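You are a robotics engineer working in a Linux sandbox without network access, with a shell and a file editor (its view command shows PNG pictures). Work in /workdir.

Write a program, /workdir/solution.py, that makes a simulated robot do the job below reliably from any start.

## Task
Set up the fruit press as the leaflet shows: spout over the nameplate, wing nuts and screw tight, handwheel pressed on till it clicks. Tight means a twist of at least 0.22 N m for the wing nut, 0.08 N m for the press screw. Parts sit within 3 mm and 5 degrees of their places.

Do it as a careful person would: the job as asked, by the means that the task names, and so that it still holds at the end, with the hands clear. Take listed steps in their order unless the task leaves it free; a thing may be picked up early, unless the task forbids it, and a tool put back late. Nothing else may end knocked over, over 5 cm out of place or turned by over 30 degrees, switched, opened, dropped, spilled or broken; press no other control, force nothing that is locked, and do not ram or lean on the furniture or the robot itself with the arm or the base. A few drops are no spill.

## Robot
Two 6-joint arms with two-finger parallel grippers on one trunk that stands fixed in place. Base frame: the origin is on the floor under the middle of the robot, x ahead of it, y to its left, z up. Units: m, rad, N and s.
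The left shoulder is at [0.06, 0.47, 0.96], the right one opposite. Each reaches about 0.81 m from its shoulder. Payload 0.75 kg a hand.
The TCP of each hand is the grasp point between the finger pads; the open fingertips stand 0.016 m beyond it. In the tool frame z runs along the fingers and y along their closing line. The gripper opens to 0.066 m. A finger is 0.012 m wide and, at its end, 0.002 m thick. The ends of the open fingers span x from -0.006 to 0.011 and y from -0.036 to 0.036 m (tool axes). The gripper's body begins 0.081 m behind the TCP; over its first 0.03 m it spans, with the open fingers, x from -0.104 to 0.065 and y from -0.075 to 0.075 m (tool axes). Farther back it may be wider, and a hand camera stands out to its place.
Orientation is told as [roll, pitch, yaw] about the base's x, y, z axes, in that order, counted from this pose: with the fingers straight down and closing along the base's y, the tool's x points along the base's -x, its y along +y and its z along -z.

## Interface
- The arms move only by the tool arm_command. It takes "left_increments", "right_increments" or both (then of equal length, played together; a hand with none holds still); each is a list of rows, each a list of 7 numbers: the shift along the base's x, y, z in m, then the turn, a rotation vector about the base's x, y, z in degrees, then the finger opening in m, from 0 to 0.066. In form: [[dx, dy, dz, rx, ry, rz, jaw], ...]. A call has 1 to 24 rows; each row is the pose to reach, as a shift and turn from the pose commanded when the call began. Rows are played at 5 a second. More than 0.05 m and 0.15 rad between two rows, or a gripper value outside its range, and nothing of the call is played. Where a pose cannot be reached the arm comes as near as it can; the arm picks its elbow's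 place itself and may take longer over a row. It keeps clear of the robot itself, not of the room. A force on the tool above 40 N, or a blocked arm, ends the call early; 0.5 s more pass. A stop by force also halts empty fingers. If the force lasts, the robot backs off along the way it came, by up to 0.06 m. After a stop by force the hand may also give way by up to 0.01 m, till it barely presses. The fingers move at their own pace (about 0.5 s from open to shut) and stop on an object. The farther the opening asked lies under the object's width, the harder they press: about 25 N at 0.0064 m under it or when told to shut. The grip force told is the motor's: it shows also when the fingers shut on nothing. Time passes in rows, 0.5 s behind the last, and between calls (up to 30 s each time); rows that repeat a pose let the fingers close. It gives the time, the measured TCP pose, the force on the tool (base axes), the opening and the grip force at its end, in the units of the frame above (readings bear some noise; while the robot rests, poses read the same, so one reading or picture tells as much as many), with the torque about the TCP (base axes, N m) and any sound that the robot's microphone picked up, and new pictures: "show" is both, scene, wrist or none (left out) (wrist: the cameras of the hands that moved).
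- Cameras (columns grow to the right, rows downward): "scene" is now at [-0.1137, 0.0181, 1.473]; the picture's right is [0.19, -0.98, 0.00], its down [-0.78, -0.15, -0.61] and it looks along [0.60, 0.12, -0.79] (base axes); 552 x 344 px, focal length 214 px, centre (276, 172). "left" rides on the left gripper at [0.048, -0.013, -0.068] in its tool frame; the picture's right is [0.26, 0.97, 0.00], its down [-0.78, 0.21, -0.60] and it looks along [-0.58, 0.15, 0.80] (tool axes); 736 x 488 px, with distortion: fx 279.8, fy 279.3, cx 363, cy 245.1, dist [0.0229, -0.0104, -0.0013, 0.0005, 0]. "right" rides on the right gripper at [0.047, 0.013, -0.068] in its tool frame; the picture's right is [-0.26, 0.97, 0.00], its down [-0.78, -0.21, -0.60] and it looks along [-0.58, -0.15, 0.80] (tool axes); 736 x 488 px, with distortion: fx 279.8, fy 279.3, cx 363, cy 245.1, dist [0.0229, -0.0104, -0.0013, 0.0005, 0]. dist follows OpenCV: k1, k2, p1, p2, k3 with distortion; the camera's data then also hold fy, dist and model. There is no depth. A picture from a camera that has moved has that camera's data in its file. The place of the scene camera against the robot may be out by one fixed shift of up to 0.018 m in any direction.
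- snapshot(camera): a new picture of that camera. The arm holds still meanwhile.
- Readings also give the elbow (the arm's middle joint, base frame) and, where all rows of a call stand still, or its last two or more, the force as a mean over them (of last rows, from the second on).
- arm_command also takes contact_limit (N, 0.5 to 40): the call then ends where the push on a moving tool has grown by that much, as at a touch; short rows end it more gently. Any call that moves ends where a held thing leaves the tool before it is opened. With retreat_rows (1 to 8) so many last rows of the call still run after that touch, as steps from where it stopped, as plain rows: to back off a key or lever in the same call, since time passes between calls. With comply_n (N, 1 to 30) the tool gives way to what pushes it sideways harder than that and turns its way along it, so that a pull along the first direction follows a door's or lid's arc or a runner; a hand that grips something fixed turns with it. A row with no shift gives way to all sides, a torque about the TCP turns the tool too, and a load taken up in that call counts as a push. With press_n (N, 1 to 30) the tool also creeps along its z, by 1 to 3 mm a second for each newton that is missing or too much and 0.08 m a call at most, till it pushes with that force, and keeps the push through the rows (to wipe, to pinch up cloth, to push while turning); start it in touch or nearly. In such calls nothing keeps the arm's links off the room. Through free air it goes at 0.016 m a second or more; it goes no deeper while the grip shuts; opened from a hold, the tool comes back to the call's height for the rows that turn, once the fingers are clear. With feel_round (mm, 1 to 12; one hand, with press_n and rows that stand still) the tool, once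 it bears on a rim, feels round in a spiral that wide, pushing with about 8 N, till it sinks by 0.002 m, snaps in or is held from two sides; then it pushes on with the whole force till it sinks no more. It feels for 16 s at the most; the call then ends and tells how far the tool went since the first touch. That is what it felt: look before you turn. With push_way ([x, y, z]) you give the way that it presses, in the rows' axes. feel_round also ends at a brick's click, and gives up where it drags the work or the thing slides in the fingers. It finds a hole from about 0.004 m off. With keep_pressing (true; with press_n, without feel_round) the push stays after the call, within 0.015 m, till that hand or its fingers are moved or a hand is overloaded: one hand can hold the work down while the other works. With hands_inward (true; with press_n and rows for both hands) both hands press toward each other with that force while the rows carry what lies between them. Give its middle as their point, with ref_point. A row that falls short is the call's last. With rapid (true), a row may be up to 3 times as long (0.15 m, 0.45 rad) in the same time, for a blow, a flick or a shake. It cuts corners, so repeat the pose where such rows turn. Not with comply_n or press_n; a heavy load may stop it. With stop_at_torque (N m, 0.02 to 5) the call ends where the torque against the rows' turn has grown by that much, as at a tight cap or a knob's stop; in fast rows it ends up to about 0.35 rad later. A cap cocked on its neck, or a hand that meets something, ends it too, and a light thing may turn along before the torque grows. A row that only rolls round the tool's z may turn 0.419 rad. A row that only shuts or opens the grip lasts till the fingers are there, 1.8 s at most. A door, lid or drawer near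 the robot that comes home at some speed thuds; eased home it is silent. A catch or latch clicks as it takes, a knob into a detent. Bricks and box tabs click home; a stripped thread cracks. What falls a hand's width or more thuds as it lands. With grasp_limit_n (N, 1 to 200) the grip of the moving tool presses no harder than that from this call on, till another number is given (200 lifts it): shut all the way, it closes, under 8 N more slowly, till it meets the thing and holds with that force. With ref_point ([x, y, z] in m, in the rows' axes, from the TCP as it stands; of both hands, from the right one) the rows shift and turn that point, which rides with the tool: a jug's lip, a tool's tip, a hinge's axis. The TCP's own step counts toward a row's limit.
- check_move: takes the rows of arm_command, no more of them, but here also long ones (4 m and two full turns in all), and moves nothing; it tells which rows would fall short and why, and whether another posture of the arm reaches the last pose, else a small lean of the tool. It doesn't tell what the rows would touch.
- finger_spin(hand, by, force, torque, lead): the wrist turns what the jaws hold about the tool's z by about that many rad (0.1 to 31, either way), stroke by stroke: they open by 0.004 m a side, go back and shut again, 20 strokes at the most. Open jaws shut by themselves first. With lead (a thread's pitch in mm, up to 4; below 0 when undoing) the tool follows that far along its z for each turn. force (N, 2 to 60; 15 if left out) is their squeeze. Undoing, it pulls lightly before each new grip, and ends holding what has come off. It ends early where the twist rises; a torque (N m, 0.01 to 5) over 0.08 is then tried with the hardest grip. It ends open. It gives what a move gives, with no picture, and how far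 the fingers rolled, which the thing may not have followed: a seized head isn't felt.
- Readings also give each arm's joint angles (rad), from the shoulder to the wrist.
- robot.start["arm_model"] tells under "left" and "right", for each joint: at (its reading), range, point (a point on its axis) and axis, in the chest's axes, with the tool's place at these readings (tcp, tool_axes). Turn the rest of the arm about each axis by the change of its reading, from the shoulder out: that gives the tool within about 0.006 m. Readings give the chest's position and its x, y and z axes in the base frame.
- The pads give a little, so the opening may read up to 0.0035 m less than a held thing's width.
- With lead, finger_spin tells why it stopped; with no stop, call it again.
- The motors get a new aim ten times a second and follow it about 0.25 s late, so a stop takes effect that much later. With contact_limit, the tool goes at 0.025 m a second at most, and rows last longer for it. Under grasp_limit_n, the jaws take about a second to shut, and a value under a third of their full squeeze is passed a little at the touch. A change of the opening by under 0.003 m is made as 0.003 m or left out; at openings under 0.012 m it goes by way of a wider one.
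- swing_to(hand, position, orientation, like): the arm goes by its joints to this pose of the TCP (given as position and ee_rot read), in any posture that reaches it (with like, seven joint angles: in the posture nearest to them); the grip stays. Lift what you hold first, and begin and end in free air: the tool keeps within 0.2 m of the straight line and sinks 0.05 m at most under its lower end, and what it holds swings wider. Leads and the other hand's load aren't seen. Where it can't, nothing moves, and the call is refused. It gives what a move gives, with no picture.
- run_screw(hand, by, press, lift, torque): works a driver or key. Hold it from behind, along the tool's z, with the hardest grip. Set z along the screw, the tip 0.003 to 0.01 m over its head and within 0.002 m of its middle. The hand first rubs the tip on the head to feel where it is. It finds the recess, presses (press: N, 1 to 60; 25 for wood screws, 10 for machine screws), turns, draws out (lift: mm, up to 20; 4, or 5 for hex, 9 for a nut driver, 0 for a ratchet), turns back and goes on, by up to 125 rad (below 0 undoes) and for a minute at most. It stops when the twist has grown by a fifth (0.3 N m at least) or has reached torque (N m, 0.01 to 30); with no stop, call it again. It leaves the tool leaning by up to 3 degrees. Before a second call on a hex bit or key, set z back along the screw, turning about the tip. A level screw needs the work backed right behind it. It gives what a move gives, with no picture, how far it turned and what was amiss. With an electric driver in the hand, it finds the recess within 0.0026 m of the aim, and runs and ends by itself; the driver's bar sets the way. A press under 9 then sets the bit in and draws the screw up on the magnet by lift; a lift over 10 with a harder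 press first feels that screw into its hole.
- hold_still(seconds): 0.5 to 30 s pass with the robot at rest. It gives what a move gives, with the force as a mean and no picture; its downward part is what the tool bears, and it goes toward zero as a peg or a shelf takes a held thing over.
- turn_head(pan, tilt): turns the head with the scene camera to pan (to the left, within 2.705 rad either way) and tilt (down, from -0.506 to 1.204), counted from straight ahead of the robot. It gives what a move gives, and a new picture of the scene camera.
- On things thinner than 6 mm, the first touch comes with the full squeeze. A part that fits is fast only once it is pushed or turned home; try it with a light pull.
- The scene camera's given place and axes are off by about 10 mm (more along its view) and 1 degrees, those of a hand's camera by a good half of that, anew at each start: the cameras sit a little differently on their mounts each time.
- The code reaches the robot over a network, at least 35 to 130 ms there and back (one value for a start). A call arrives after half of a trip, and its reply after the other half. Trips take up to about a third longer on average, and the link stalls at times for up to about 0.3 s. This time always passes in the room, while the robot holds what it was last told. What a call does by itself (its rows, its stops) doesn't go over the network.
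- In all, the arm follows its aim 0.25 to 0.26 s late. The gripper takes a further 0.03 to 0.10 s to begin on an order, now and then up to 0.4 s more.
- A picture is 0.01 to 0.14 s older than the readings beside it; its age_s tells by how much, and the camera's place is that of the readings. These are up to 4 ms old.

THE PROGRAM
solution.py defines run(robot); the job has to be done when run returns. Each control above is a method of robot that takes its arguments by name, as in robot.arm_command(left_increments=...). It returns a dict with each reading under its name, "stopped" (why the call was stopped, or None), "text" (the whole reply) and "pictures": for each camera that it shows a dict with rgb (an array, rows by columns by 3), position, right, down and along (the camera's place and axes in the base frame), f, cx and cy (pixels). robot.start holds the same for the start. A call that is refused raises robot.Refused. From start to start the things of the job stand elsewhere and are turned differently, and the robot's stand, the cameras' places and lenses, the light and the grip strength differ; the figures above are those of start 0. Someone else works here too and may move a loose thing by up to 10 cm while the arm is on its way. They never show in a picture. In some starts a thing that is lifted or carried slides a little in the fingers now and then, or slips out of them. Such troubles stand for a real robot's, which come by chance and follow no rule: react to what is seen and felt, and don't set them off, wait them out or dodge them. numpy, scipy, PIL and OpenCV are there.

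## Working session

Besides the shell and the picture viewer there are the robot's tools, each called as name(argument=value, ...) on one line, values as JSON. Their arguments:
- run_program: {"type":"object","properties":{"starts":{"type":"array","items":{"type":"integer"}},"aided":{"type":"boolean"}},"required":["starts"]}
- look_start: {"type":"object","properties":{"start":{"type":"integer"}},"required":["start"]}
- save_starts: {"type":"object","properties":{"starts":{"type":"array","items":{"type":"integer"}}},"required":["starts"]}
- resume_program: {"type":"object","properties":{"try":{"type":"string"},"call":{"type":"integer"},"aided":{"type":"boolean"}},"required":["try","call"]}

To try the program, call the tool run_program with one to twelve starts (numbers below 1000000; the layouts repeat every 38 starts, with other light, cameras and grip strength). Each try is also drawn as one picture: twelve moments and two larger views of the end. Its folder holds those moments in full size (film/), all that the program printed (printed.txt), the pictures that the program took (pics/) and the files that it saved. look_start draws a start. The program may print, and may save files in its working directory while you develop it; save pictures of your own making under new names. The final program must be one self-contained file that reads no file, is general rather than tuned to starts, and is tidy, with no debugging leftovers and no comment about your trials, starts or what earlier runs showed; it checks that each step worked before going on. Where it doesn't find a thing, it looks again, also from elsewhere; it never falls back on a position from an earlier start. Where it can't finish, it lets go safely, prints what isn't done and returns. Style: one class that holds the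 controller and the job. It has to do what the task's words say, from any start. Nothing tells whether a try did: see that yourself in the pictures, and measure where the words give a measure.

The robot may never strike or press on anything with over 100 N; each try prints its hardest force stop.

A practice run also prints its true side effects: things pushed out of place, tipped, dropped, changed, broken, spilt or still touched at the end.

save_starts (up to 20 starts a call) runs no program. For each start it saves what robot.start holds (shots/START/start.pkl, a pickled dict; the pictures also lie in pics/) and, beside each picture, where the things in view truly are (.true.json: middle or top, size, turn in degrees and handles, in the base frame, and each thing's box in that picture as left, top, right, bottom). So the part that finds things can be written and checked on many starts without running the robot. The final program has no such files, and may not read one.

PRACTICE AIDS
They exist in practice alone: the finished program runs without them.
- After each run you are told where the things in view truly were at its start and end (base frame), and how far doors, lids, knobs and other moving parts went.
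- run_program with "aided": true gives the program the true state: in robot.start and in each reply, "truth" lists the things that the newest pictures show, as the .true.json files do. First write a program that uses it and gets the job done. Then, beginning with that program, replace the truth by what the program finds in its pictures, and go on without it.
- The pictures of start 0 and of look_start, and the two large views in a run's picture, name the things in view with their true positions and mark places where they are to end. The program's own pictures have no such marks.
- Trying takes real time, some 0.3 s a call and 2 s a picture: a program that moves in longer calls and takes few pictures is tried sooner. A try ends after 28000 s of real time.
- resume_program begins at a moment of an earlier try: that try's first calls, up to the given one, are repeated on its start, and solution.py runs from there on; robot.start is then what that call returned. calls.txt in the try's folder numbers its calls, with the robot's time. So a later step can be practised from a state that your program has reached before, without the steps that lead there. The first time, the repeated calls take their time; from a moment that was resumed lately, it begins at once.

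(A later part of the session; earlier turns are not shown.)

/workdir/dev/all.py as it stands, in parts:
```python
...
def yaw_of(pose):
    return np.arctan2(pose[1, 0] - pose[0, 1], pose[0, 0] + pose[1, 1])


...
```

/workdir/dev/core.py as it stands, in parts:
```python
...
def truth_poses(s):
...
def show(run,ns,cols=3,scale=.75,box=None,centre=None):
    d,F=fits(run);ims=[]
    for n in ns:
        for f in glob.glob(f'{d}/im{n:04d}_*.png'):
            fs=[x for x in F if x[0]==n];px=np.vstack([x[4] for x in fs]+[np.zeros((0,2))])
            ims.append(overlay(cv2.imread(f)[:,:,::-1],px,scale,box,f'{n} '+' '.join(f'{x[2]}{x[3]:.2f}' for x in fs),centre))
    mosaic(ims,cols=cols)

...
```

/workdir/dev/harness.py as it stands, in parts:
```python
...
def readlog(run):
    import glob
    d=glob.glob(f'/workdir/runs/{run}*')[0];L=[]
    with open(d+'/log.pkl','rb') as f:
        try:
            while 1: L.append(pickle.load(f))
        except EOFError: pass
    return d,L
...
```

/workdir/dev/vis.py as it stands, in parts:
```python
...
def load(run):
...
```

run_program(starts=[114,117,132,124], aided=true)

```text
start 114: the program ran to its end; ended at 442 s after 260 calls; force stops 0; side effects: none; picture: runs/035_start114/film.png
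truly, at the start (base frame, m): press base middle [0.58, 0.089, 0.833], turned -100.0 degrees; juice pan middle [0.633, 0.354, 0.752], turned 106.0 degrees; slatted basket middle [0.67, -0.123, 0.775], turned -87.0 degrees; apple pulp bag middle [0.675, -0.282, 0.77], turned 57.0 degrees; pressing plate middle [0.632, 0.524, 0.763], turned 24.0 degrees; thrust block middle [0.44, 0.34, 0.753], turned 38.0 degrees; press beam middle [0.412, 0.063, 0.752], turned -98.0 degrees; wing nut middle [0.43, 0.501, 0.75], turned -102.0 degrees; wing nut middle [0.482, -0.371, 0.75], turned -67.0 degrees; press screw middle [0.555, -0.255, 0.751], turned 173.0 degrees; handwheel middle [0.436, -0.142, 0.75], turned 169.0 degrees; screw holder middle [0.546, -0.175, 0.765], turned -90.0 degrees
truly, at the end (base frame, m): press base middle [0.43, 0.105, 0.833], turned -128.0 degrees; juice pan middle [0.633, 0.354, 0.752], turned 106.0 degrees; slatted basket middle [0.67, -0.123, 0.775], turned -87.0 degrees; apple pulp bag middle [0.675, -0.282, 0.77], turned 57.0 degrees; pressing plate middle [0.632, 0.524, 0.763], turned 24.0 degrees; thrust block middle [0.44, 0.34, 0.753], turned 38.0 degrees; press beam middle [0.463, 0.453, 0.752], turned 0.0 degrees; wing nut middle [0.43, 0.501, 0.75], turned -102.0 degrees; wing nut middle [0.482, -0.371, 0.75], turned -67.0 degrees; press screw middle [0.555, -0.255, 0.751], turned 173.0 degrees; handwheel middle [0.436, -0.142, 0.75], turned 169.0 degrees
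find the nameplate: the nameplate is not found
find the nameplate: the nameplate is not found
find the nameplate: the nameplate is not found
find the nameplate: the nameplate is not found
find the nameplate: the nameplate is not found
find the nameplate: the nameplate is not found
Not done: find the nameplate; put on the pan; put on the basket; put on the bag; put on the plate; put on the block; put on the beam; put on the nut1; tighten the nut1; put on the nut2; tighten the nut2; put on the screw; tighten the screw; put on the wheel; press the handwheel home

start 117: the program ran to its end; ended at 1036 s after 691 calls; force stops 0; side effects: none; picture: runs/035_start117/film.png
truly, at the start (base frame, m): press base middle [0.472, -0.047, 0.833], turned -94.0 degrees; juice pan middle [0.5, 0.214, 0.752], turned -94.0 degrees; slatted basket middle [0.543, -0.264, 0.775], turned -104.0 degrees; apple pulp bag middle [0.608, -0.479, 0.77], turned -80.0 degrees; pressing plate middle [0.306, 0.26, 0.763], turned -142.0 degrees; thrust block middle [0.513, 0.42, 0.753], turned 62.0 degrees; press beam middle [0.319, 0.003, 0.752], turned -87.0 degrees; wing nut middle [0.393, -0.245, 0.75], turned 50.0 degrees; wing nut middle [0.335, -0.397, 0.75], turned 137.0 degrees; press screw middle [0.279, -0.245, 0.751], turned 129.0 degrees; handwheel middle [0.315, -0.487, 0.75], turned -1.0 degrees; screw holder middle [0.396, -0.325, 0.765], turned -90.0 degrees; fruit press leaflet middle [0.765, -0.035, 0.873], turned -87.0 degrees
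truly, at the end (base frame, m): press base middle [0.383, -0.041, 0.833], turned -89.0 degrees; juice pan middle [0.367, -0.043, 0.782], turned -88.0 degrees; slatted basket middle [0.383, -0.044, 0.809], turned -53.0 degrees; apple pulp bag middle [0.383, -0.043, 0.804], turned -50.0 degrees; pressing plate middle [0.383, -0.043, 0.839], turned 72.0 degrees; thrust block middle [0.383, -0.043, 0.865], turned -11.0 degrees; press beam middle [0.383, -0.042, 0.902], turned 91.0 degrees; wing nut middle [0.381, 0.059, 0.923], turned -48.0 degrees; press screw middle [0.279, -0.245, 0.751], turned 129.0 degrees; handwheel middle [0.315, -0.487, 0.75], turned -1.0 degrees; screw holder middle [0.396, -0.325, 0.765], turned -90.0 degrees
put on the nut2: the nut2 does not sit in its place
put on the nut2: the nut2 does not sit in its place
put on the nut2: the hand was stopped
put on the nut2: not found: nut2
put on the nut2: not found: nut2
put on the nut2: not found: nut2
Not done: put on the nut2; tighten the nut2; put on the screw; tighten the screw; put on the wheel; press the handwheel home

start 132: the program ran to its end; ended at 917 s after 545 calls; force stops 0; side effects: none; picture: runs/035_start132/film.png
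truly, at the start (base frame, m): press base middle [0.426, -0.032, 0.833], turned -95.0 degrees; juice pan middle [0.551, 0.318, 0.752], turned 83.0 degrees; slatted basket middle [0.321, -0.402, 0.775], turned 116.0 degrees; apple pulp bag middle [0.491, -0.269, 0.77], turned -98.0 degrees; pressing plate middle [0.364, 0.401, 0.763], turned -83.0 degrees; thrust block middle [0.279, 0.267, 0.753], turned 10.0 degrees; press beam middle [0.28, -0.022, 0.752], turned -94.0 degrees; wing nut middle [0.431, 0.173, 0.75], turned -161.0 degrees; wing nut middle [0.335, 0.144, 0.75], turned -70.0 degrees; press screw middle [0.549, -0.436, 0.751], turned 102.0 degrees; handwheel middle [0.313, -0.225, 0.75], turned -46.0 degrees; screw holder middle [0.396, -0.275, 0.765], turned -90.0 degrees; fruit press leaflet middle [0.707, -0.028, 0.873], turned -91.0 degrees
truly, at the end (base frame, m): press base middle [0.426, -0.032, 0.833], turned -95.0 degrees; juice pan middle [0.551, 0.318, 0.752], turned 83.0 degrees; slatted basket middle [0.321, -0.402, 0.775], turned 116.0 degrees; apple pulp bag middle [0.491, -0.269, 0.77], turned -98.0 degrees; pressing plate middle [0.364, 0.401, 0.763], turned -83.0 degrees; thrust block middle [0.279, 0.267, 0.753], turned 10.0 degrees; press beam middle [0.28, -0.022, 0.752], turned -94.0 degrees; wing nut middle [0.335, 0.144, 0.75], turned -70.0 degrees; press screw middle [0.549, -0.436, 0.751], turned 102.0 degrees; handwheel middle [0.313, -0.225, 0.75], turned -46.0 degrees; screw holder middle [0.396, -0.275, 0.765], turned -90.0 degrees
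find the parts: not found: screw
find the parts: not found: screw
find the parts: not found: screw
find the parts: not found: screw
find the parts: not found: screw
find the parts: not found: screw
Not done: find the parts; draw the base within reach; find the nameplate; put on the pan; put on the basket; put on the bag; put on the plate; put on the block; put on the beam; put on the nut1; tighten the nut1; put on the nut2; tighten the nut2; put on the screw; tighten the screw; put on the wheel; press the handwheel home

start 124: the program ran to its end; ended at 617 s after 348 calls; force stops 0; side effects: none; picture: runs/035_start124/film.png
truly, at the start (base frame, m): press base middle [0.6, 0.171, 0.833], turned -107.0 degrees; juice pan middle [0.619, 0.433, 0.752], turned -85.0 degrees; slatted basket middle [0.638, -0.076, 0.775], turned 79.0 degrees; apple pulp bag middle [0.405, -0.237, 0.77], turned -9.0 degrees; pressing plate middle [0.462, 0.443, 0.763], turned -80.0 degrees; thrust block middle [0.365, 0.397, 0.753], turned 101.0 degrees; press beam middle [0.386, 0.161, 0.752], turned -92.0 degrees; wing nut middle [0.497, 0.59, 0.75], turned 36.0 degrees; wing nut middle [0.402, -0.327, 0.75], turned 10.0 degrees; press screw middle [0.445, -0.049, 0.751], turned -171.0 degrees; handwheel middle [0.693, -0.209, 0.75], turned 72.0 degrees; screw holder middle [0.496, -0.175, 0.765], turned -90.0 degrees
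truly, at the end (base frame, m): press base middle [0.396, 0.055, 0.833], turned -95.0 degrees; juice pan middle [0.619, 0.433, 0.752], turned -85.0 degrees; slatted basket middle [0.638, -0.076, 0.775], turned 79.0 degrees; apple pulp bag middle [0.405, -0.237, 0.77], turned -9.0 degrees; pressing plate middle [0.462, 0.443, 0.763], turned -80.0 degrees; thrust block middle [0.365, 0.397, 0.753], turned 101.0 degrees; press beam middle [0.433, 0.531, 0.752], turned -1.0 degrees; wing nut middle [0.402, -0.327, 0.75], turned 10.0 degrees; press screw middle [0.514, -0.305, 0.751], turned -159.0 degrees; handwheel middle [0.693, -0.209, 0.75], turned 72.0 degrees
find the nameplate: the nameplate is not found
find the nameplate: the nameplate is not found
find the nameplate: the nameplate is not found
find the nameplate: the nameplate is not found
find the nameplate: the nameplate is not found
find the nameplate: the nameplate is not found
Not done: find the nameplate; put on the pan; put on the basket; put on the bag; put on the plate; put on the block; put on the beam; put on the nut1; tighten the nut1; put on the nut2; tighten the nut2; put on the screw; tighten the screw; put on the wheel; press the handwheel home
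```

```bash
cd /workdir; for s in 114 124; do echo == $s; grep -E "votes|TROUBLE|PULLED|TOW|MARK|PLAN|STOP" runs/035_start$s/dev.txt | head -50; done
```

```text
== 114
37 MARK partsf
37 TOW [-159.6   14.3   -0.5    0.    -0.2  -30. ]
37 PLAN beam left [0.46 0.45] 1.12 lean 0.0 drawback 0.0 0.7 s
77 PULLED right -0.1 [-0.0689  0.0124 -0.    ] [-0.1012  0.0362 -0.    ] 0.0144
92 PULLED right -0.1 [-0.07 -0.   -0.  ] [-0.0837  0.0049 -0.    ] 0.0148
107 PULLED left 0.1 [-0.0599  0.0241 -0.    ] [-0.0568  0.0327 -0.    ] 0.0144
110 MARK reachd
112 votes 0.0
114 votes 0.0
116 votes 0.0
118 votes 1.0
120 votes 1.0
122 votes 1.0
125 votes 1.0
127 votes 1.0
129 votes 0.0
129 TROUBLE find the nameplate the nameplate is not found
138 votes 0.0
140 votes 0.0
142 votes 0.0
144 votes 1.0
146 votes 1.0
148 votes 1.0
151 votes 1.0
153 votes 1.0
155 votes 0.046270549297332764
155 TROUBLE find the nameplate the nameplate is not found
164 votes 0.0
166 votes 0.0
168 votes 0.0
170 votes 1.0
172 votes 1.0
174 votes 1.0
177 votes 1.0
179 votes 1.0
181 votes 0.10329055786132812
181 TROUBLE find the nameplate the nameplate is not found
190 votes 0.0
192 votes 0.0
194 votes 0.0
196 votes 1.0
198 votes 1.0
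200 votes 1.0
203 votes 1.0
205 votes 1.0
207 votes 0.0
207 TROUBLE find the nameplate the nameplate is not found
216 votes 0.0
218 votes 0.0
220 votes 0.0
== 124
27 MARK partsf
27 TOW [-219.9 -121.4   -0.6    0.1   -0.1   10. ]
27 PLAN beam left [0.43 0.53] 1.14 lean 0.0 drawback 0.0 0.7 s
53 PLAN screw right [ 0.49 -0.32] 1.53 lean 12.0 drawback 0 0.3 s
93 PULLED left 0.1 [-0.0627 -0.0311 -0.    ] [-0.072  -0.0453 -0.    ] 0.012
110 PULLED left -0.1 [-0.0644 -0.0275 -0.    ] [-0.0714 -0.034  -0.    ] 0.0143
124 PULLED left 0.1 [-0.068  -0.0167 -0.    ] [-0.0687 -0.0213 -0.    ] 0.0146
139 PULLED right -0.1 [-0.0691 -0.0111 -0.    ] [-0.0706 -0.0145 -0.    ] 0.0151
153 PULLED left 0.1 [-0.0696  0.0077 -0.    ] [-0.0653  0.0121 -0.    ] 0.0146
156 MARK reachd
158 votes 0.0
160 votes 0.0
162 votes 0.0
164 votes 0.0
166 votes 0.0
168 votes 0.0
171 votes 0.0
173 votes 0.0
175 votes 0.0
178 votes 0.0
180 votes 0.0
182 votes 0.0
182 TROUBLE find the nameplate the nameplate is not found
191 votes 0.0
193 votes 0.0
195 votes 0.0
197 votes 0.0
199 votes 0.0
201 votes 0.0
204 votes 0.0
206 votes 0.0
208 votes 0.0
211 votes 0.0
213 votes 0.0
215 votes 0.0
215 TROUBLE find the nameplate the nameplate is not found
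224 votes 0.0
226 votes 0.0
228 votes 0.0
230 votes 0.0
232 votes 0.0
234 votes 0.0
237 votes 0.0
239 votes 0.0
241 votes 0.0
244 votes 0.0
246 votes 0.0
248 votes 0.0
248 TROUBLE find the nameplate the nameplate is not found
257 votes 0.0
```

```bash
cd /workdir; grep -E "votes|TROUBLE|PULLED|TOW|MARK|PLAN|STOP|SEATED|STROKE" runs/035_start117/dev.txt | cut -c1-200 | head -90; echo; grep -E "screw" runs/035_start132/dev.txt | head -50
```

```text
27 MARK partsf
27 TOW [-79.7  -1.7  -0.4   0.   -0.2   0. ]
27 PLAN beam left [0.52 0.33] 1.09 lean 0.0 drawback 0.0 0.9 s
67 PULLED left 0.1 [-0.07   -0.0014 -0.    ] [-0.0778 -0.0035 -0.    ] 0.0152
82 PULLED right -0.1 [-0.0699 -0.0029 -0.    ] [-0.0759 -0.001  -0.    ] 0.0152
85 MARK reachd
88 votes -1.0
90 votes -1.0
92 votes -1.0
94 votes -1.0
96 votes -1.0
98 votes -1.0
101 votes -1.0
103 votes -1.0
105 votes -1.0
108 votes -1.0
110 votes -1.0
112 votes -1.0
112 MARK nameplatef
112 PLAN pan left last 0.29 lean 0.0 drawback 0.0 0.8 s
142 SEATED pan [-0.3 -1.1 -0.2  0.4 -0.1  1.2] 0.23002615191232664
142 MARK panp
142 PLAN basket right last 0.03 lean 0.0 drawback 0.0 0.9 s
176 SEATED basket [ -1.   -1.   -0.3   1.2   0.7 150.1] 1.050982758892244
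176 MARK basketp
176 PLAN bag right last 0.06 lean 0.0 drawback 0.0 0.9 s
218 SEATED bag [ -0.2  -0.8  -0.1  -1.2   1.2 120.2] 1.5101429589732542
218 MARK bagp
218 PLAN plate left last 0.88 lean 18.0 drawback 0.0 1.1 s
253 SEATED plate [   1.5    0.5   -1.    -0.    -0.1 -105.2] 0.23234004080606432
253 MARK platep
253 PLAN block left last 0.8 lean 18.0 drawback 0.0 0.4 s
282 SEATED block [ 0.5  0.3 -0.7 -0.2  0.  45. ] 0.28297413787954756
282 MARK blockp
282 PLAN beam left last 1.63 lean 24.0 drawback 0.0 0.4 s
333 SEATED beam [  0.4  -0.5  -0.3  -0.7   1.  179.9] 0.8557406443323767
333 MARK beamp
333 PLAN nut1 right last 2.01 lean 12.0 drawback 0.0 0.9 s
366 SEATED nut1 [  0.1  -0.1   7.8   0.4  -0.5 135.2] 0.4049569654327328
366 MARK nut1p
377 STROKE 2.41 0.07 7.7 [ 0.4 -0.1 -1.6] 0.0165
384 STROKE 3.14 0.05 7.7 [-0.8 -1.9  0.7] 0.0165
391 STROKE 3.14 0.07 7.2 [0.1 1.2 3.5] 0.0165
399 STROKE 3.14 0.06 6.6 [ 2.9  3.2 -0.2] 0.0165
407 STROKE 3.14 0.06 6.1 [1.1 2.  0.8] 0.0165
414 STROKE 3.14 0.06 5.4 [-1.2 -2.5 -0.2] 0.0165
421 STROKE 3.14 0.04 4.7 [1.3 1.2 0.4] 0.0165
428 STROKE 3.14 0.05 4.2 [-2.4 -1.4  0.2] 0.0165
435 STROKE 3.14 0.05 3.5 [-0.7 -0.2 -0.2] 0.0165
442 STROKE 3.14 0.06 2.8 [0.1 1.9 0.5] 0.0165
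450 STROKE 3.14 0.07 2.4 [ 3.5  4.  -1.2] 0.0165
457 STROKE 3.14 0.05 1.8 [-0.2  0.3  0.2] 0.0165
463 STOP ['stopped in row 15 (right hand): the torque grew by the amount asked; the commanded pose is now the measured on']
485 STOP ['stops so far: 1', 'stopped in row 24 (right hand): the arm was blocked; the commanded pose is now the measured one']
486 STROKE 2.61 0.66 1.3 [ 1.5 -0.4  0.8] 0.0238
494 SEATED nut1 [ 0.9 -0.4  0.5  0.3  0.1 75.9] 0.26343877682322153
494 MARK nut1t
494 PLAN nut2 right last 1.4 lean 30.0 drawback 0.0 0.5 s
524 SEATED nut2 [  0.5  -0.3   9.6   0.2   0.2 -75.5] 0.13767275706734983
524 TROUBLE put on the nut2 the nut2 does not sit in its place
531 PLAN nut2 left last 0.14 lean 0.0 drawback 0.0 0.7 s
556 STOP ['the left tool went since the first touch: [-0.0048, 0.0016, -0.0127]', 'stops so far: 1', 'stopped in row 2 (left hand): it sank and bears again, or is held from two sides; the commanded po
562 SEATED nut2 [-1.1 -4.   8.  -0.4  1.  44.7] 1.1450362867914656
562 TROUBLE put on the nut2 the nut2 does not sit in its place
569 PLAN nut2 left last 0.05 lean 0.0 drawback 0.0 0.6 s
579 STOP ['stops so far: 1', 'stopped in row 4 (left hand): the held thing left the tool; the commanded pose is now the measured one']
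579 TROUBLE put on the nut2 the hand was stopped
618 TROUBLE put on the nut2 not found: nut2
654 TROUBLE put on the nut2 not found: nut2
690 TROUBLE put on the nut2 not found: nut2
691 MARK withdraww

4 search left screw 0.72 [0.617 0.015]
6 search left screw 0.88 [0.773 0.046]
8 search left screw 0.58 [0.474 0.204]
10 search left screw 0.72 [0.564 0.382]
12 search left screw 0.79 [0.605 0.32 ]
14 search left screw 0.72 [0.78 0.41]
17 search right screw 0.89 [ 0.54  -0.399]
19 search right screw 0.91 [ 0.54  -0.399]
21 search right screw 0.7 [ 0.626 -0.184]
23 search right screw 0.93 [ 0.544 -0.405]
25 search right screw 0.93 [ 0.544 -0.405]
27 search right screw 0.86 [ 0.545 -0.402]
29 search right screw 0.74 [ 0.543 -0.401]
31 search right screw 0.88 [ 0.546 -0.403]
33 search right screw 0.81 [ 0.545 -0.404]
36 search left screw 0.72 [0.64  0.137]
38 search left screw 0.72 [0.764 0.06 ]
40 search left screw 0.92 [ 0.777 -0.024]
42 search left screw 0.75 [0.672 0.058]
44 search left screw 0.74 [0.815 0.427]
46 search left screw 0.8 [0.665 0.025]
48 search left screw 0.79 [0.659 0.066]
50 search left screw 0.74 [ 0.615 -0.018]
52 search left screw 0.53 [0.481 0.179]
54 search left screw 0.58 [0.58  0.388]
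56 search left screw 0.62 [0.478 0.162]
58 search left screw 0.69 [0.768 0.522]
61 search right screw 0.87 [ 0.534 -0.407]
63 search right screw 0.94 [ 0.543 -0.403]
65 search right screw 0.7 [ 0.626 -0.19 ]
67 search right screw 0.87 [ 0.544 -0.408]
69 search right screw 0.99 [ 0.547 -0.408]
71 search right screw 0.85 [ 0.545 -0.405]
73 search right screw 0.74 [ 0.543 -0.404]
75 search right screw 0.85 [ 0.648 -0.02 ]
77 search right screw 0.76 [ 0.546 -0.405]
80 search left screw 0.83 [ 0.783 -0.14 ]
82 search left screw 0.88 [ 0.635 -0.118]
85 search right screw 0.89 [0.717 0.114]
85 TROUBLE find the parts not found: screw
95 search left screw 0.69 [0.616 0.011]
97 search left screw 0.95 [0.773 0.043]
99 search left screw 0.67 [0.463 0.102]
101 search left screw 0.63 [0.506 0.259]
103 search left screw 0.6 [0.478 0.159]
105 search left screw 0.64 [0.77  0.546]
108 search right screw 0.83 [ 0.543 -0.404]
110 search right screw 0.91 [ 0.544 -0.406]
112 search right screw 0.81 [ 0.632 -0.191]
114 search right screw 0.91 [ 0.549 -0.407]
```

```bash
cd /workdir; python3 -c "
import sys;sys.path.insert(0,'dev')
from core import *
show('035_start124',[158,160,162,164,166,168,171,173,175,178,180,182],cols=4,scale=.6)
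"; sed -n '/MARK reachd/,/TROUBLE/p' runs/035_start124/dev.txt | cut -c1-150
```

```text
156 MARK reachd
158 sight left base 0.97 287 1.2 True [ 0.1 -1.3 -0.6]
158 votes 0.0
160 sight left base 0.86 327 0.9 True [-0.4 -0.5 -0.5]
160 votes 0.0
162 sight left base 0.89 338 0.9 True [ 0.1 -0.2  0.6]
162 votes 0.0
164 sight left base 0.96 197 0.8 True [ 0.2 -0.   0.1]
164 votes 0.0
166 sight left base 0.94 299 0.8 True [ 0.1 -0.7 -0.3]
166 votes 0.0
168 sight left base 0.91 263 0.9 True [ 0.3 -0.4 -0. ]
168 votes 0.0
171 sight right base 0.92 303 1.2 True [-0.6  0.7 -0.6]
171 votes 0.0
173 sight right base 0.82 366 2.3 True [0.7 0.8 0.3]
173 votes 0.0
175 sight right base 0.84 359 2.6 True [ 0.7 -2.  -0.4]
175 votes 0.0
178 sight right base 0.92 314 1.1 True [ 0.   0.3 -0.4]
178 votes 0.0
180 sight right base 0.92 324 1.9 True [-0.5  1.7  0.6]
180 votes 0.0
182 sight right base 0.95 282 1.6 True [ 0.2 -0.1  0.5]
182 votes 0.0
182 TROUBLE find the nameplate the nameplate is not found
```

View /workdir/dev/v.png

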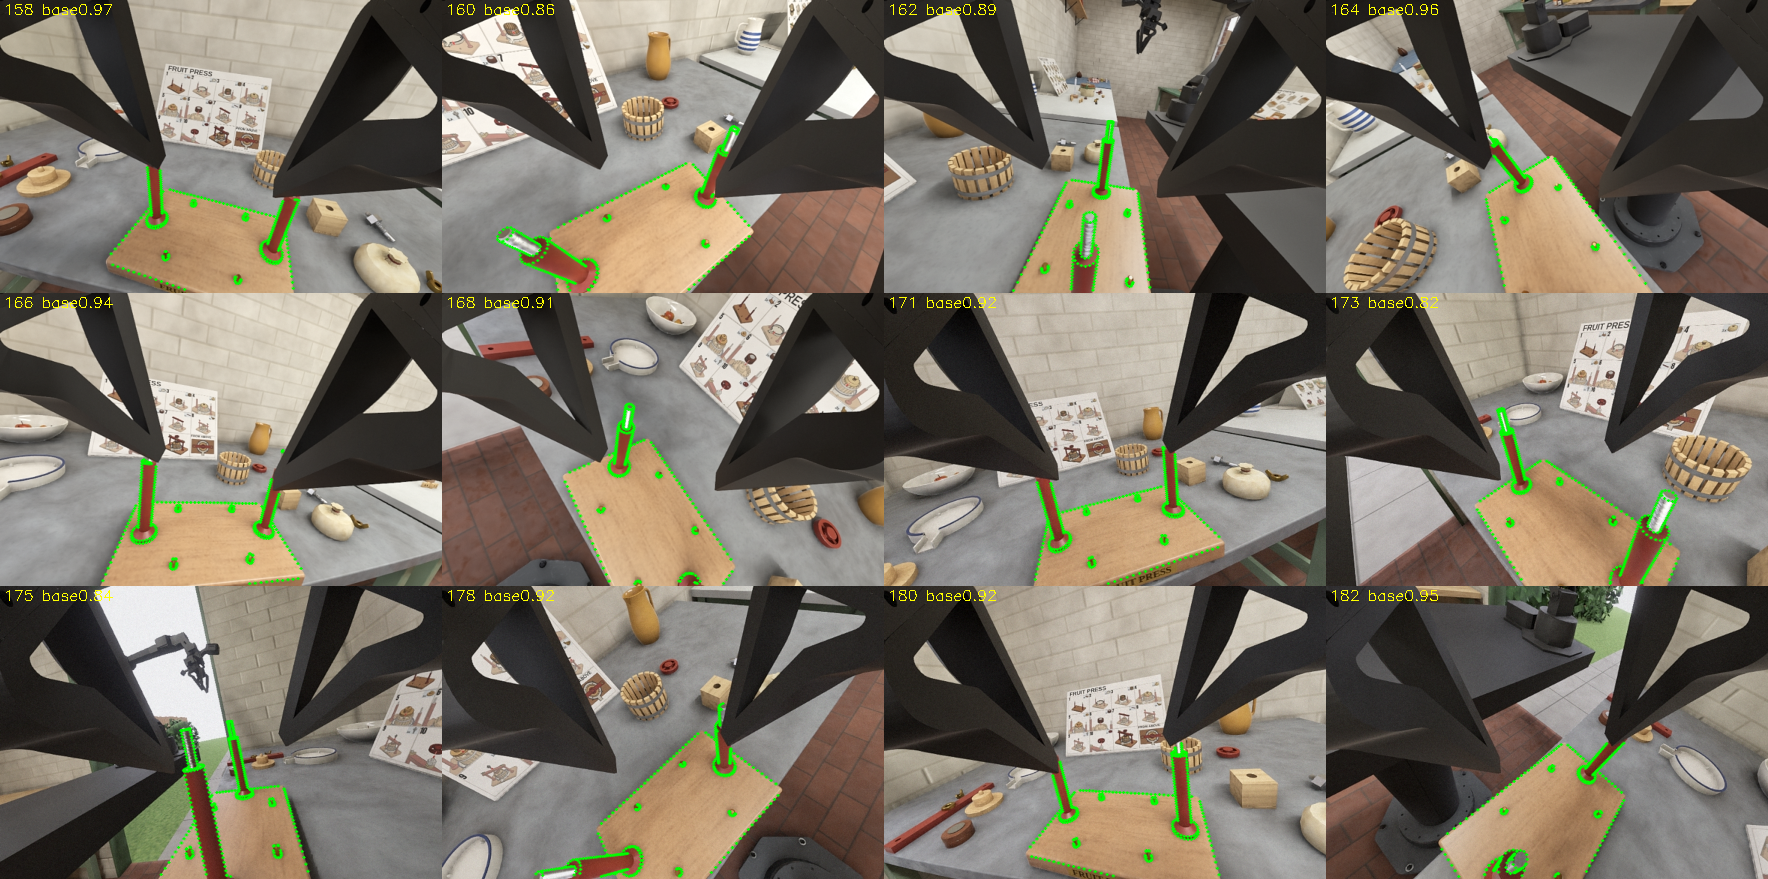

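```bash
cd /workdir; python3 -c "
import sys;sys.path.insert(0,'dev')
from core import *
show('035_start114',[112,118,129,4,6,17],cols=3,scale=.8)
"; sed -n '/MARK reachd/,/TROUBLE/p' runs/035_start114/dev.txt | cut -c1-150
```

```text
110 MARK reachd
112 sight left base 0.95 269 2.2 True [ 0.1  1.7 -2.1]
112 votes 0.0
114 sight left base 0.89 318 0.9 True [-0.3  0.3  0.2]
114 votes 0.0
116 sight left base 0.84 362 0.7 True [-0.4 -0.7 -0.1]
116 votes 0.0
118 sight left base 0.87 240 1.3 True [ 0.3  1.1 -0.6]
118 votes 1.0
120 sight left base 0.94 295 1.6 True [ 0.3  0.5 -1.6]
120 votes 1.0
122 sight left base 0.89 247 1.1 True [-0.2 -0.2  0.6]
122 votes 1.0
125 sight right base 0.95 259 2.5 True [-1.9 -0.3  0.2]
125 votes 1.0
127 sight right base 0.88 373 1.5 True [-0.8 -0.6  0.5]
127 votes 1.0
129 sight right base 0.83 346 1.8 True [-0.8  0.1 -0.4]
129 votes 0.0
129 TROUBLE find the nameplate the nameplate is not found
```

View /workdir/dev/v.png

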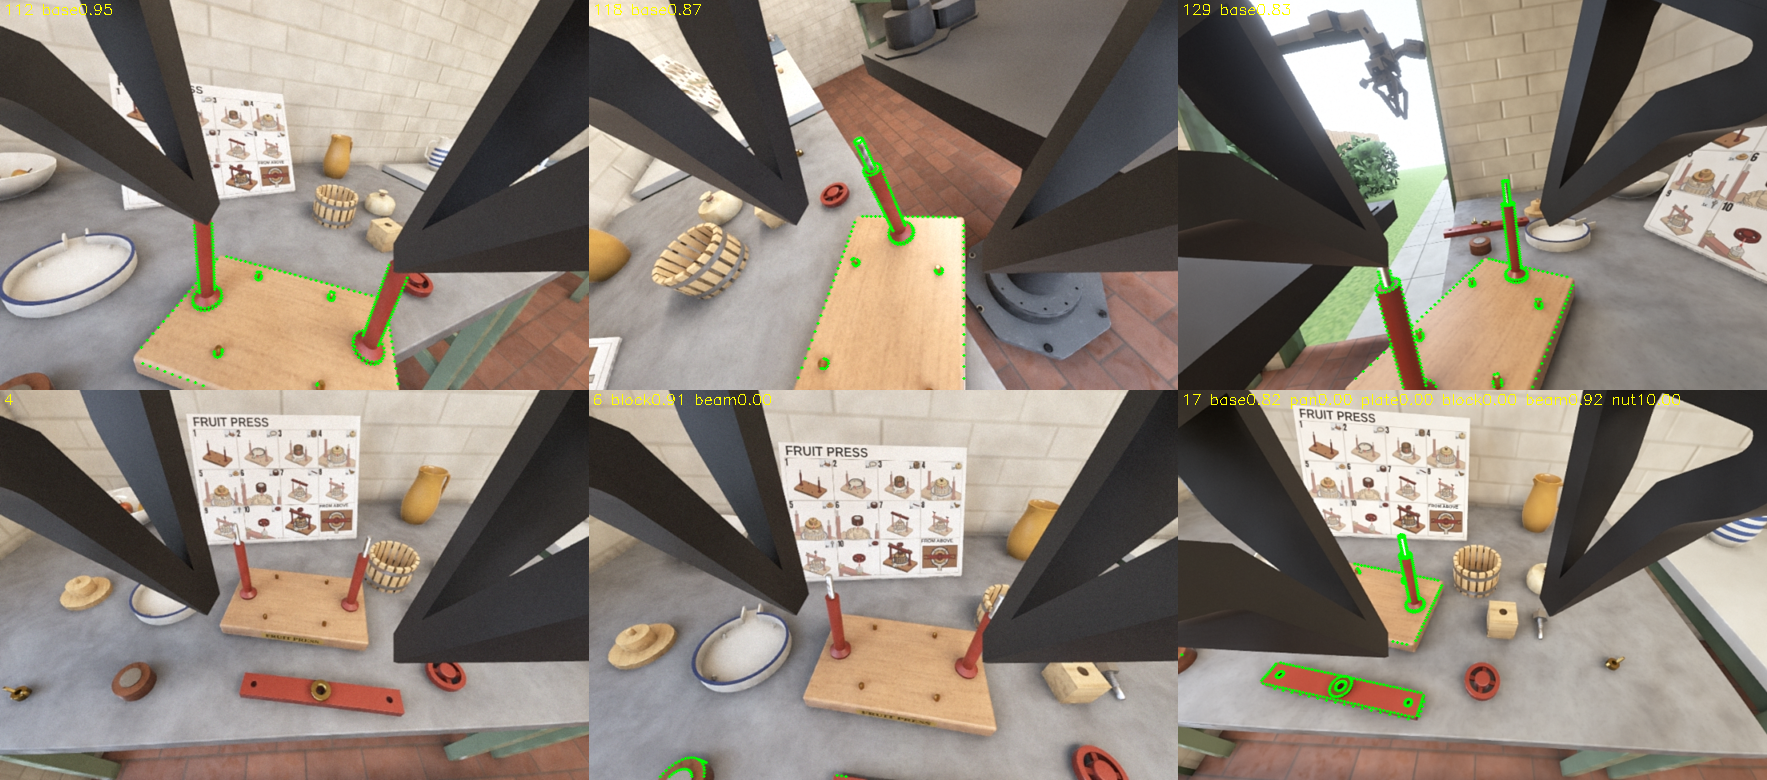

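```bash
cd /workdir; grep -E " base " runs/035_start114/dev.txt | head -8; python3 -c "
import sys;sys.path.insert(0,'dev')
from core import *
print([round(np.degrees(yaw_of(truth_poses(s)['base']))) for s in range(38)])
show('035_start132',[17,23,27,29,31,33],cols=3,scale=.8)
"; sed -n '/MARK nut1t/,/not found/p' runs/035_start117/dev.txt | grep -v search | cut -c1-220 | head -70;  sed -n '/457 STROKE/,/MARK nut1t/p' runs/035_start117/dev.txt | cut -c1-150
```

```text
4 search left base 0.89 [0.553 0.097]
6 search left base 1.65 [0.566 0.096]
8 sight left base 0.78 468 3.2 True [ 1.2  1.5 -1.7]
10 sight left base 0.78 225 1.9 True [-0.6 -0.7 -1.2]
12 sight left base 0.74 126 2.2 True [ 0.2 -1.3  0.8]
14 sight left base 0.57 81 2.0 False [0. 0. 0.]
17 sight right base 0.82 206 3.5 True [-1.9  3.8  1.4]
19 sight right base 0.85 197 1.3 True [-0.5  0.3 -1.1]
[-100, -94, 106, -94, 179, -81, -101, -35, 73, 13, -107, 13, -91, -86, -83, -90, -91, -78, -95, -96, -116, -90, -91, -88, 174, -95, -82, -68, 178, -93, -88, 90, -146, 81, -83, -95, 65, 170]
494 MARK nut1t
494 PLAN nut2 right last 1.4 lean 30.0 drawback 0.0 0.5 s
496 sight right nut2 0.78 100 0.6 True [ 0.3 -0.1 -0.5]
498 sight right nut2 0.81 101 0.6 True [ 0.2  0.2 -0.3]
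499 settle True 1 [ 0.7 -0.   7.8 -0.1 -0.3 -0. ] -> [-0.7  0.2  0.4 -0.1  0.1  0.1]
502 descend 3 [ 1.   0.   0.7  0.1 -0.2 -0. ] [0.3 1.1 2.2]
502 settle True 0 [ 1.   0.   0.7  0.1 -0.2 -0. ] -> [ 1.   0.   0.7  0.1 -0.2 -0. ]
505 hold nut2 0.99 88 [ 0.3  0.1  1.5 -0.4 -0.5  0.1] w 0.0167
508 hold nut2 0.93 89 [-0.   0.   0.2 -0.4  0.2 -0.2] w 0.0167
508 sight right base 0.95 54 0.8 True [ 0.1  0.6 -0. ]
508 sight right beam 0.88 68 0.7 True [-0.3 -0.3  0.3]
509 descend 1 [-2.1  0.4  0.6 -0.2 -0.1  0.2] [ 1.8  4.2 -0.3]
510 hold nut2 0.9 90 [-0.  -0.   0.3 -0.3  0.1  0. ] w 0.0167
510 sight right base 1.0 60 0.4 True [-0.1 -0.   0.1]
510 sight right beam 0.87 60 0.5 True [-0.1 -0.1  0.1]
511 descend 1 [-1.6  0.8  0.4 -0.2  0.2  0. ] [-1.  -1.4  0.2]
513 settle True 2 [-1.6  0.8  0.4 -0.2  0.2  0. ] -> [-0.5  0.5 -0.1 -0.1  0.2 -0. ]
518 descend 5 [-0.2 -0.5  0.2  0.1  0.4 -0.2] [1.9 5.5 2.3]
518 descend 0 [-0.2 -0.5 -1.5  0.1  0.4 -0.2] [1.9 5.5 2.3]
519 descend 1 [-0.  -0.3 10.8  0.1 -0.4 -0.4] [-2.4 -3.  11.3]
520 hold nut2 0.9 90 [ 0.   0.   0.2 -0.4 -0.  -0.2] w 0.0167
524 sight right base 0.98 64 0.8 True [0.2 0.3 0. ]
524 sight right beam 0.82 84 0.9 True [-0.2 -0.4  0. ]
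524 sight right nut2 0.75 101 0.5 True [-0.3 -0.1  0.6]
524 SEATED nut2 [  0.5  -0.3   9.6   0.2   0.2 -75.5] 0.13767275706734983
524 TROUBLE put on the nut2 the nut2 does not sit in its place
531 sight right base 0.88 217 0.7 True [-0.  -0.4 -0.3]
531 PLAN nut2 left last 0.14 lean 0.0 drawback 0.0 0.7 s
534 sight left nut2 0.62 97 0.6 True [-0.1  0.4 -0.5]
536 sight left nut2 0.65 96 0.4 True [ 0.1  0.1 -0.4]
537 settle True 1 [ 0.6  0.1  5.8 -0.1  0.  -0. ] -> [ 0.6 -0.3  0.6 -0.1  0.   0. ]
541 descend 4 [-0.3 -0.2 -0.1 -0.   0.2 -0.1] [ 0.7 -0.2  1.4]
541 settle True 0 [-0.3 -0.2 -0.1 -0.   0.2 -0.1] -> [-0.3 -0.2 -0.1 -0.   0.2 -0.1]
544 hold nut2 0.81 75 [-0.3 -0.3 -0.4 -0.2  1.3  0.4] w 0.0165
546 hold nut2 0.88 75 [ 0.4  0.  -0.4 -0.6 -0.2 -0. ] w 0.0165
546 sight left base 0.29 154 1.0 False [0. 0. 0.]
546 sight left beam 0.74 91 1.4 True [-1.1  1.1 -1. ]
547 descend 1 [ 0.2 -0.5 -1.  -0.1  0.1 -0.3] [ 6.4 -6.2  1. ]
548 hold nut2 0.88 75 [ 0.2 -0.  -0.2 -0.3 -0.1  0.1] w 0.0165
548 sight left base 0.33 140 0.8 False [0. 0. 0.]
548 sight left beam 0.75 72 0.5 True [ 0.2 -0.1  0. ]
552 descend 4 [ 0.3  0.1  0.6 -0.1 -0.1  0.1] [-0.3  0.4  0. ]
552 settle True 0 [ 0.3  0.1  0.6 -0.1 -0.1  0.1] -> [ 0.3  0.1  0.6 -0.1 -0.1  0.1]
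554 descend 2 [ 0.4  0.2 12.2 -0.2 -0.2  0.1] [ 1.1  0.2 13.5]
555 hold nut2 0.89 74 [ 0.4  0.1 -0.3 -0.1  1.1 -0.3] w 0.0165
556 STOP ['the left tool went since the first touch: [-0.0048, 0.0016, -0.0127]', 'stops so far: 1', 'stopped in row 2 (left hand): it sank and bears again, or is held from two sides; the commanded pose is now th']
556 descend 0 [-3.9  1.4 -0.6  0.1  0.4 -1. ] [-1.5  2.3  2.3]
556 descend 0 [-3.9  1.4 -2.3  0.1  0.4 -1. ] [-1.5  2.3  2.3]
557 descend 1 [-3.7  1.2 10.2  0.2  0.2 -0.5] [-11.   12.7   9. ]
558 hold nut2 0.92 67 [ 0.4  0.  -0.5 -0.3  0.7  0. ] w 0.0165
562 sight left base 0.34 130 0.7 False [0. 0. 0.]
562 sight left beam 0.76 82 0.4 True [ 0.1  0.1 -0.2]
562 sight left nut2 0.77 90 0.4 True [-0.5  0.3  0.5]
562 SEATED nut2 [-1.1 -4.   8.  -0.4  1.  44.7] 1.1450362867914656
562 TROUBLE put on the nut2 the nut2 does not sit in its place
569 sight right base 0.54 224 2.5 False [0. 0. 0.]
569 sight right base 0.88 227 0.6 True [-2.2  1.4  0.1]
569 PLAN nut2 left last 0.05 lean 0.0 drawback 0.0 0.6 s
572 sight left nut2 0.73 81 0.5 True [-0.1  0.3 -0. ]
574 sight left nut2 0.84 79 0.3 True [-0.  -0.  -0.2]
575 settle True 1 [ 0.2 -0.5  4.7  0.2  0.2 -0.1] -> [ 0.6 -0.7  2.1  0.1  0.2 -0.1]
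577 descend 2 [ 1.   0.2 -0.7  0.  -0.2 -0. ] [ 5.  -6.8  1.1]
577 settle True 0 [ 1.   0.2 -0.7  0.  -0.2 -0. ] -> [ 1.   0.2 -0.7  0.  -0.2 -0. ]
579 STOP ['stops so far: 1', 'stopped in row 4 (left hand): the held thing left the tool; the commanded pose is now the measured one']
579 TROUBLE put on the nut2 the hand was stopped
586 sight right base 0.18 244 0.5 False [0. 0. 0.]
586 sight right base 0.81 259 1.5 True [-5.7  4.3 -0.2]
589 sight left base 0.7 156 0.7 True [ 0.3 -0.   0.4]
589 sight left pan 0.86 131 0.8 True [ 0.4 -0.6  0.2]
589 sight left basket 0.72 43 1.0 True [-0.  -0.7  0.6]
457 STROKE 3.14 0.05 1.8 [-0.2  0.3  0.2] 0.0165
461 sight right beam 0.8 184 1.5 True [-0.3 -0.  -0.1]
461 sight right nut1 0.8 83 0.5 True [-0.  -0.4  0.1]
461 settle True 0 [ 0.7  0.9 -0.6  0.8  0.3 -0.9] -> [ 0.7  0.9 -0.6  0.8  0.3 -0.9]
463 STOP ['stopped in row 15 (right hand): the torque grew by the amount asked; the commanded pose is now the measured on']
464 more 0.16 0.232 0.2713589383068784
465 more 0.3 0.244 0.2913589383068784
466 more 0.29 0.265 0.3113589383068784
467 more 0.32 0.283 0.33135893830687835
468 more 0.27 0.3 0.35135893830687837
469 more 0.29 0.318 0.37135893830687833
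470 more 0.3 0.339 0.3913589383068783
471 more 0.31 0.363 0.4113589383068783
472 more 0.3 0.377 0.4313589383068783
473 more 0.32 0.393 0.45135893830687834
474 more 0.32 0.419 0.4713589383068782
475 more 0.32 0.438 0.4913589383068782
476 more 0.28 0.464 0.5113589383068782
477 more 0.3 0.473 0.5313589383068782
478 more 0.26 0.503 0.5513589383068782
479 more 0.29 0.517 0.5713589383068782
480 more 0.23 0.548 0.5913589383068781
481 more 0.27 0.559 0.6113589383068783
482 more 0.27 0.578 0.6313589383068781
483 more 0.31 0.604 0.6513589383068781
484 more 0.05 0.646 0.6713589383068781
485 STOP ['stops so far: 1', 'stopped in row 24 (right hand): the arm was blocked; the commanded pose is now the measured one']
486 more 0.66 1.96 1.9978214539087134
486 STROKE 2.61 0.66 1.3 [ 1.5 -0.4  0.8] 0.0238
489 sight right beam 0.91 35 0.8 True [ 0.9 -0.1  0.1]
489 sight right nut1 0.58 76 0.6 True [ 0.  -0.1 -0.2]
492 sight right base 0.88 63 0.9 True [-0.5 -0.   0.3]
492 sight right beam 1.0 35 1.1 True [ 0.3  0.  -0.1]
492 sight right nut1 0.49 81 0.7 False [0. 0. 0.]
494 sight right base 0.78 158 0.7 True [ 0.4 -0.3  0.1]
494 sight right beam 0.82 87 1.6 True [ 0.3 -0.2  0.4]
494 sight right nut1 0.6 81 0.8 True [ 0.1  0.1 -0.2]
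494 SEATED nut1 [ 0.9 -0.4  0.5  0.3  0.1 75.9] 0.26343877682322153
494 MARK nut1t
```

View /workdir/dev/v.png

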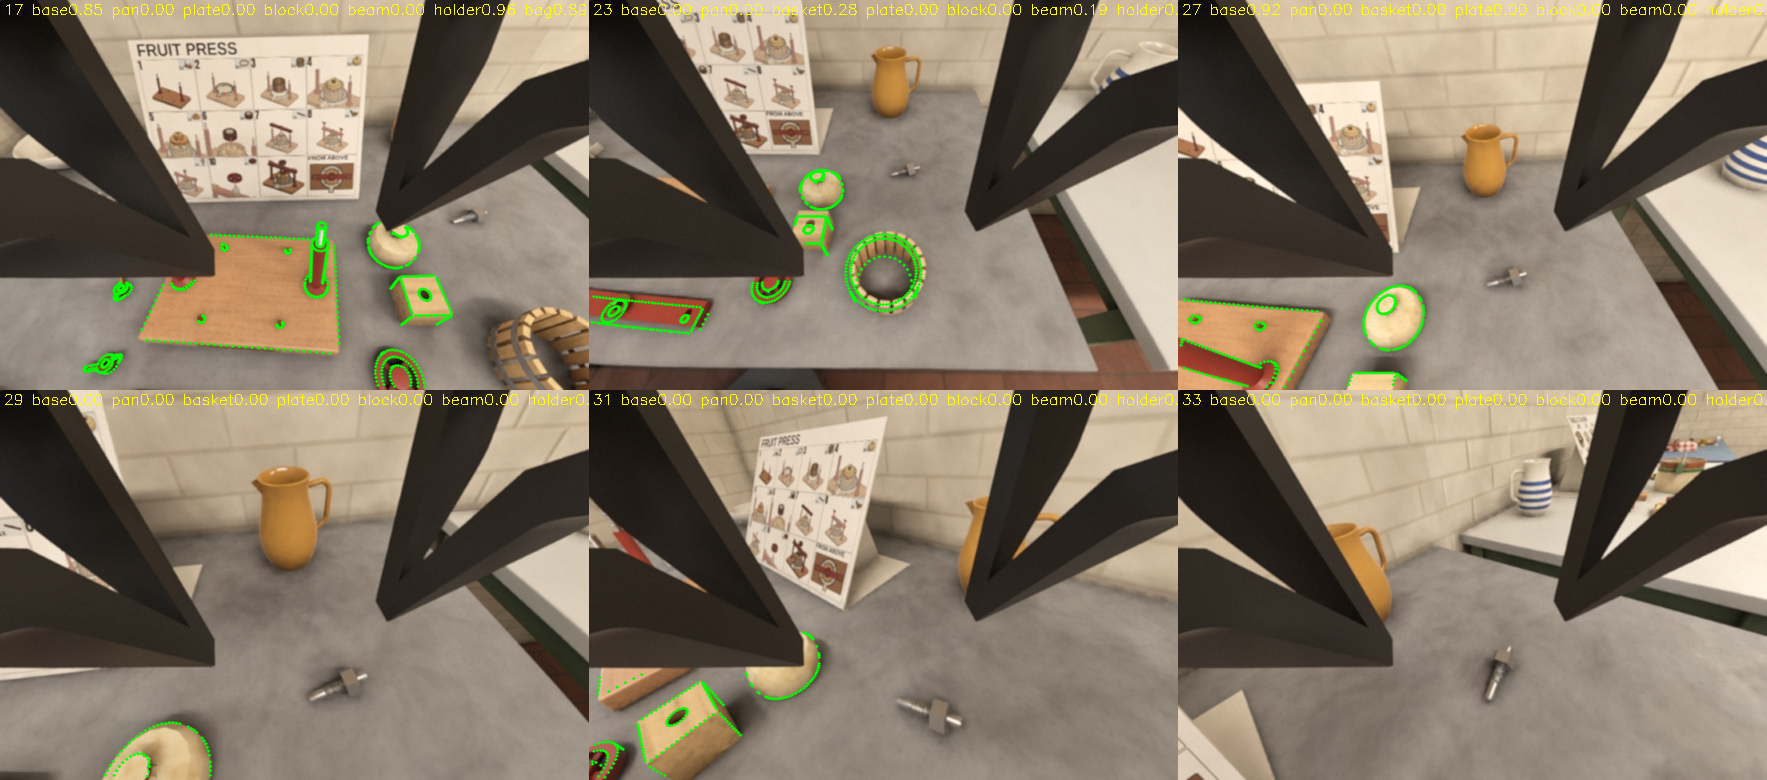

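```bash
cd /workdir; ls -la --time-style=full-iso runs/035_start117/im0004_left.png runs/035_start117/dev.txt runs/035_start132/dev.txt| cut -c30-; python3 -c "
import sys;sys.path.insert(0,'dev')
from core import *
show('035_start117',[524,534,546,555,562,574],cols=3,scale=.85)
S=pickle.load(open('runs/035_start117/state_nut1t.pkl','rb'));print(S['where']['base'][:3,3],np.degrees(yaw_of(S['where']['base'])))
d,L=readlog('035_start117')
for n in (463,485,556,579): print(n,L[n][0],{k:(v if 'incr' not in k else (len(v),v[-1])) for k,v in L[n][1].items()}, L[n][2]['text'][-400:])
"
```

```text
98 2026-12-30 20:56:04.767380019 +0000 runs/035_start117/dev.txt
42 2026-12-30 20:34:43.717529289 +0000 runs/035_start117/im0004_left.png
10 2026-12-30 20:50:01.617573170 +0000 runs/035_start132/dev.txt
[ 0.3846 -0.0467  0.7402] -93.1490787495852
463 arm_command {'right_increments': (24, [0.00040017914093076756, -0.0007002886346177406, -8.956787789449194e-06, 0.7811583172641559, 6.6064189993355615, -92.21375877998528, 0.0]), 'stop_at_torque': 0.15} gles: [0.773, 0.382, 0.0, 1.491, 0.042, 1.241, 0.23]
right_elbow: [0.1798, -0.3531, 1.216]
right joints allow a turn about the tool's z of: [2.793, -3.142]
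chest position: [0.0, -0.0001, 0.96]
chest axes: [[1.0, 0.0, 0.0], [0.0, 1.0, 0.0], [0.0, 0.0, 1.0]]
head pan, tilt: [-0.255, 0.958]
stopped in row 15 (right hand): the torque grew by the amount asked; the commanded pose is now the measured one
485 arm_command {'right_increments': (24, [-0.0026032059073680114, 4.811069631127651e-06, -7.56171783473647e-05, 0.5901871827465536, 6.250999828146688, -88.82805440814435, 0.0]), 'stop_at_torque': 0.15} gles: [0.778, 0.377, 0.0, 1.497, 0.042, 1.243, 1.957]
right_elbow: [0.178, -0.3528, 1.217]
right joints allow a turn about the tool's z of: [1.047, -5.061]
chest position: [0.0, -0.0001, 0.96]
chest axes: [[1.0, 0.0, 0.0], [0.0, 1.0, 0.0], [0.0, 0.0, 1.0]]
head pan, tilt: [-0.255, 0.958]
stops so far: 1
stopped in row 24 (right hand): the arm was blocked; the commanded pose is now the measured one
556 arm_command {'left_increments': (2, [0.0, 0.0, 0.0, 0.0, 0.0, 0.0, 0.0]), 'press_n': 8, 'push_way': [0.0, 0.0, -1.0], 'feel_round': 4}  a turn about the tool's z of: [3.142, -2.967]
the left tool went since the first touch: [-0.0048, 0.0016, -0.0127]
chest position: [-0.0001, -0.0001, 0.96]
chest axes: [[1.0, 0.0, 0.0001], [0.0, 1.0, 0.0], [-0.0001, 0.0, 1.0]]
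head pan, tilt: [-0.255, 0.958]
stops so far: 1
stopped in row 2 (left hand): it sank and bears again, or is held from two sides; the commanded pose is now the measured one
579 arm_command {'left_increments': (4, [-8.444692068687587e-05, 8.557164812404011e-05, 0.03699233571327254, -0.2805295679368121, -0.22304415076201092, 0.08820266040397533, 0.0])} 0.014, -0.52, 0.0, 2.009, 0.033, 1.426, 0.017]
right_elbow: [-0.0371, -0.4691, 1.25]
left joints allow a turn about the tool's z of: [3.142, -2.967]
chest position: [0.0, -0.0001, 0.96]
chest axes: [[1.0, 0.0, 0.0], [0.0, 1.0, 0.0], [0.0, 0.0, 1.0]]
head pan, tilt: [-0.255, 0.958]
stops so far: 1
stopped in row 4 (left hand): the held thing left the tool; the commanded pose is now the measured one
```

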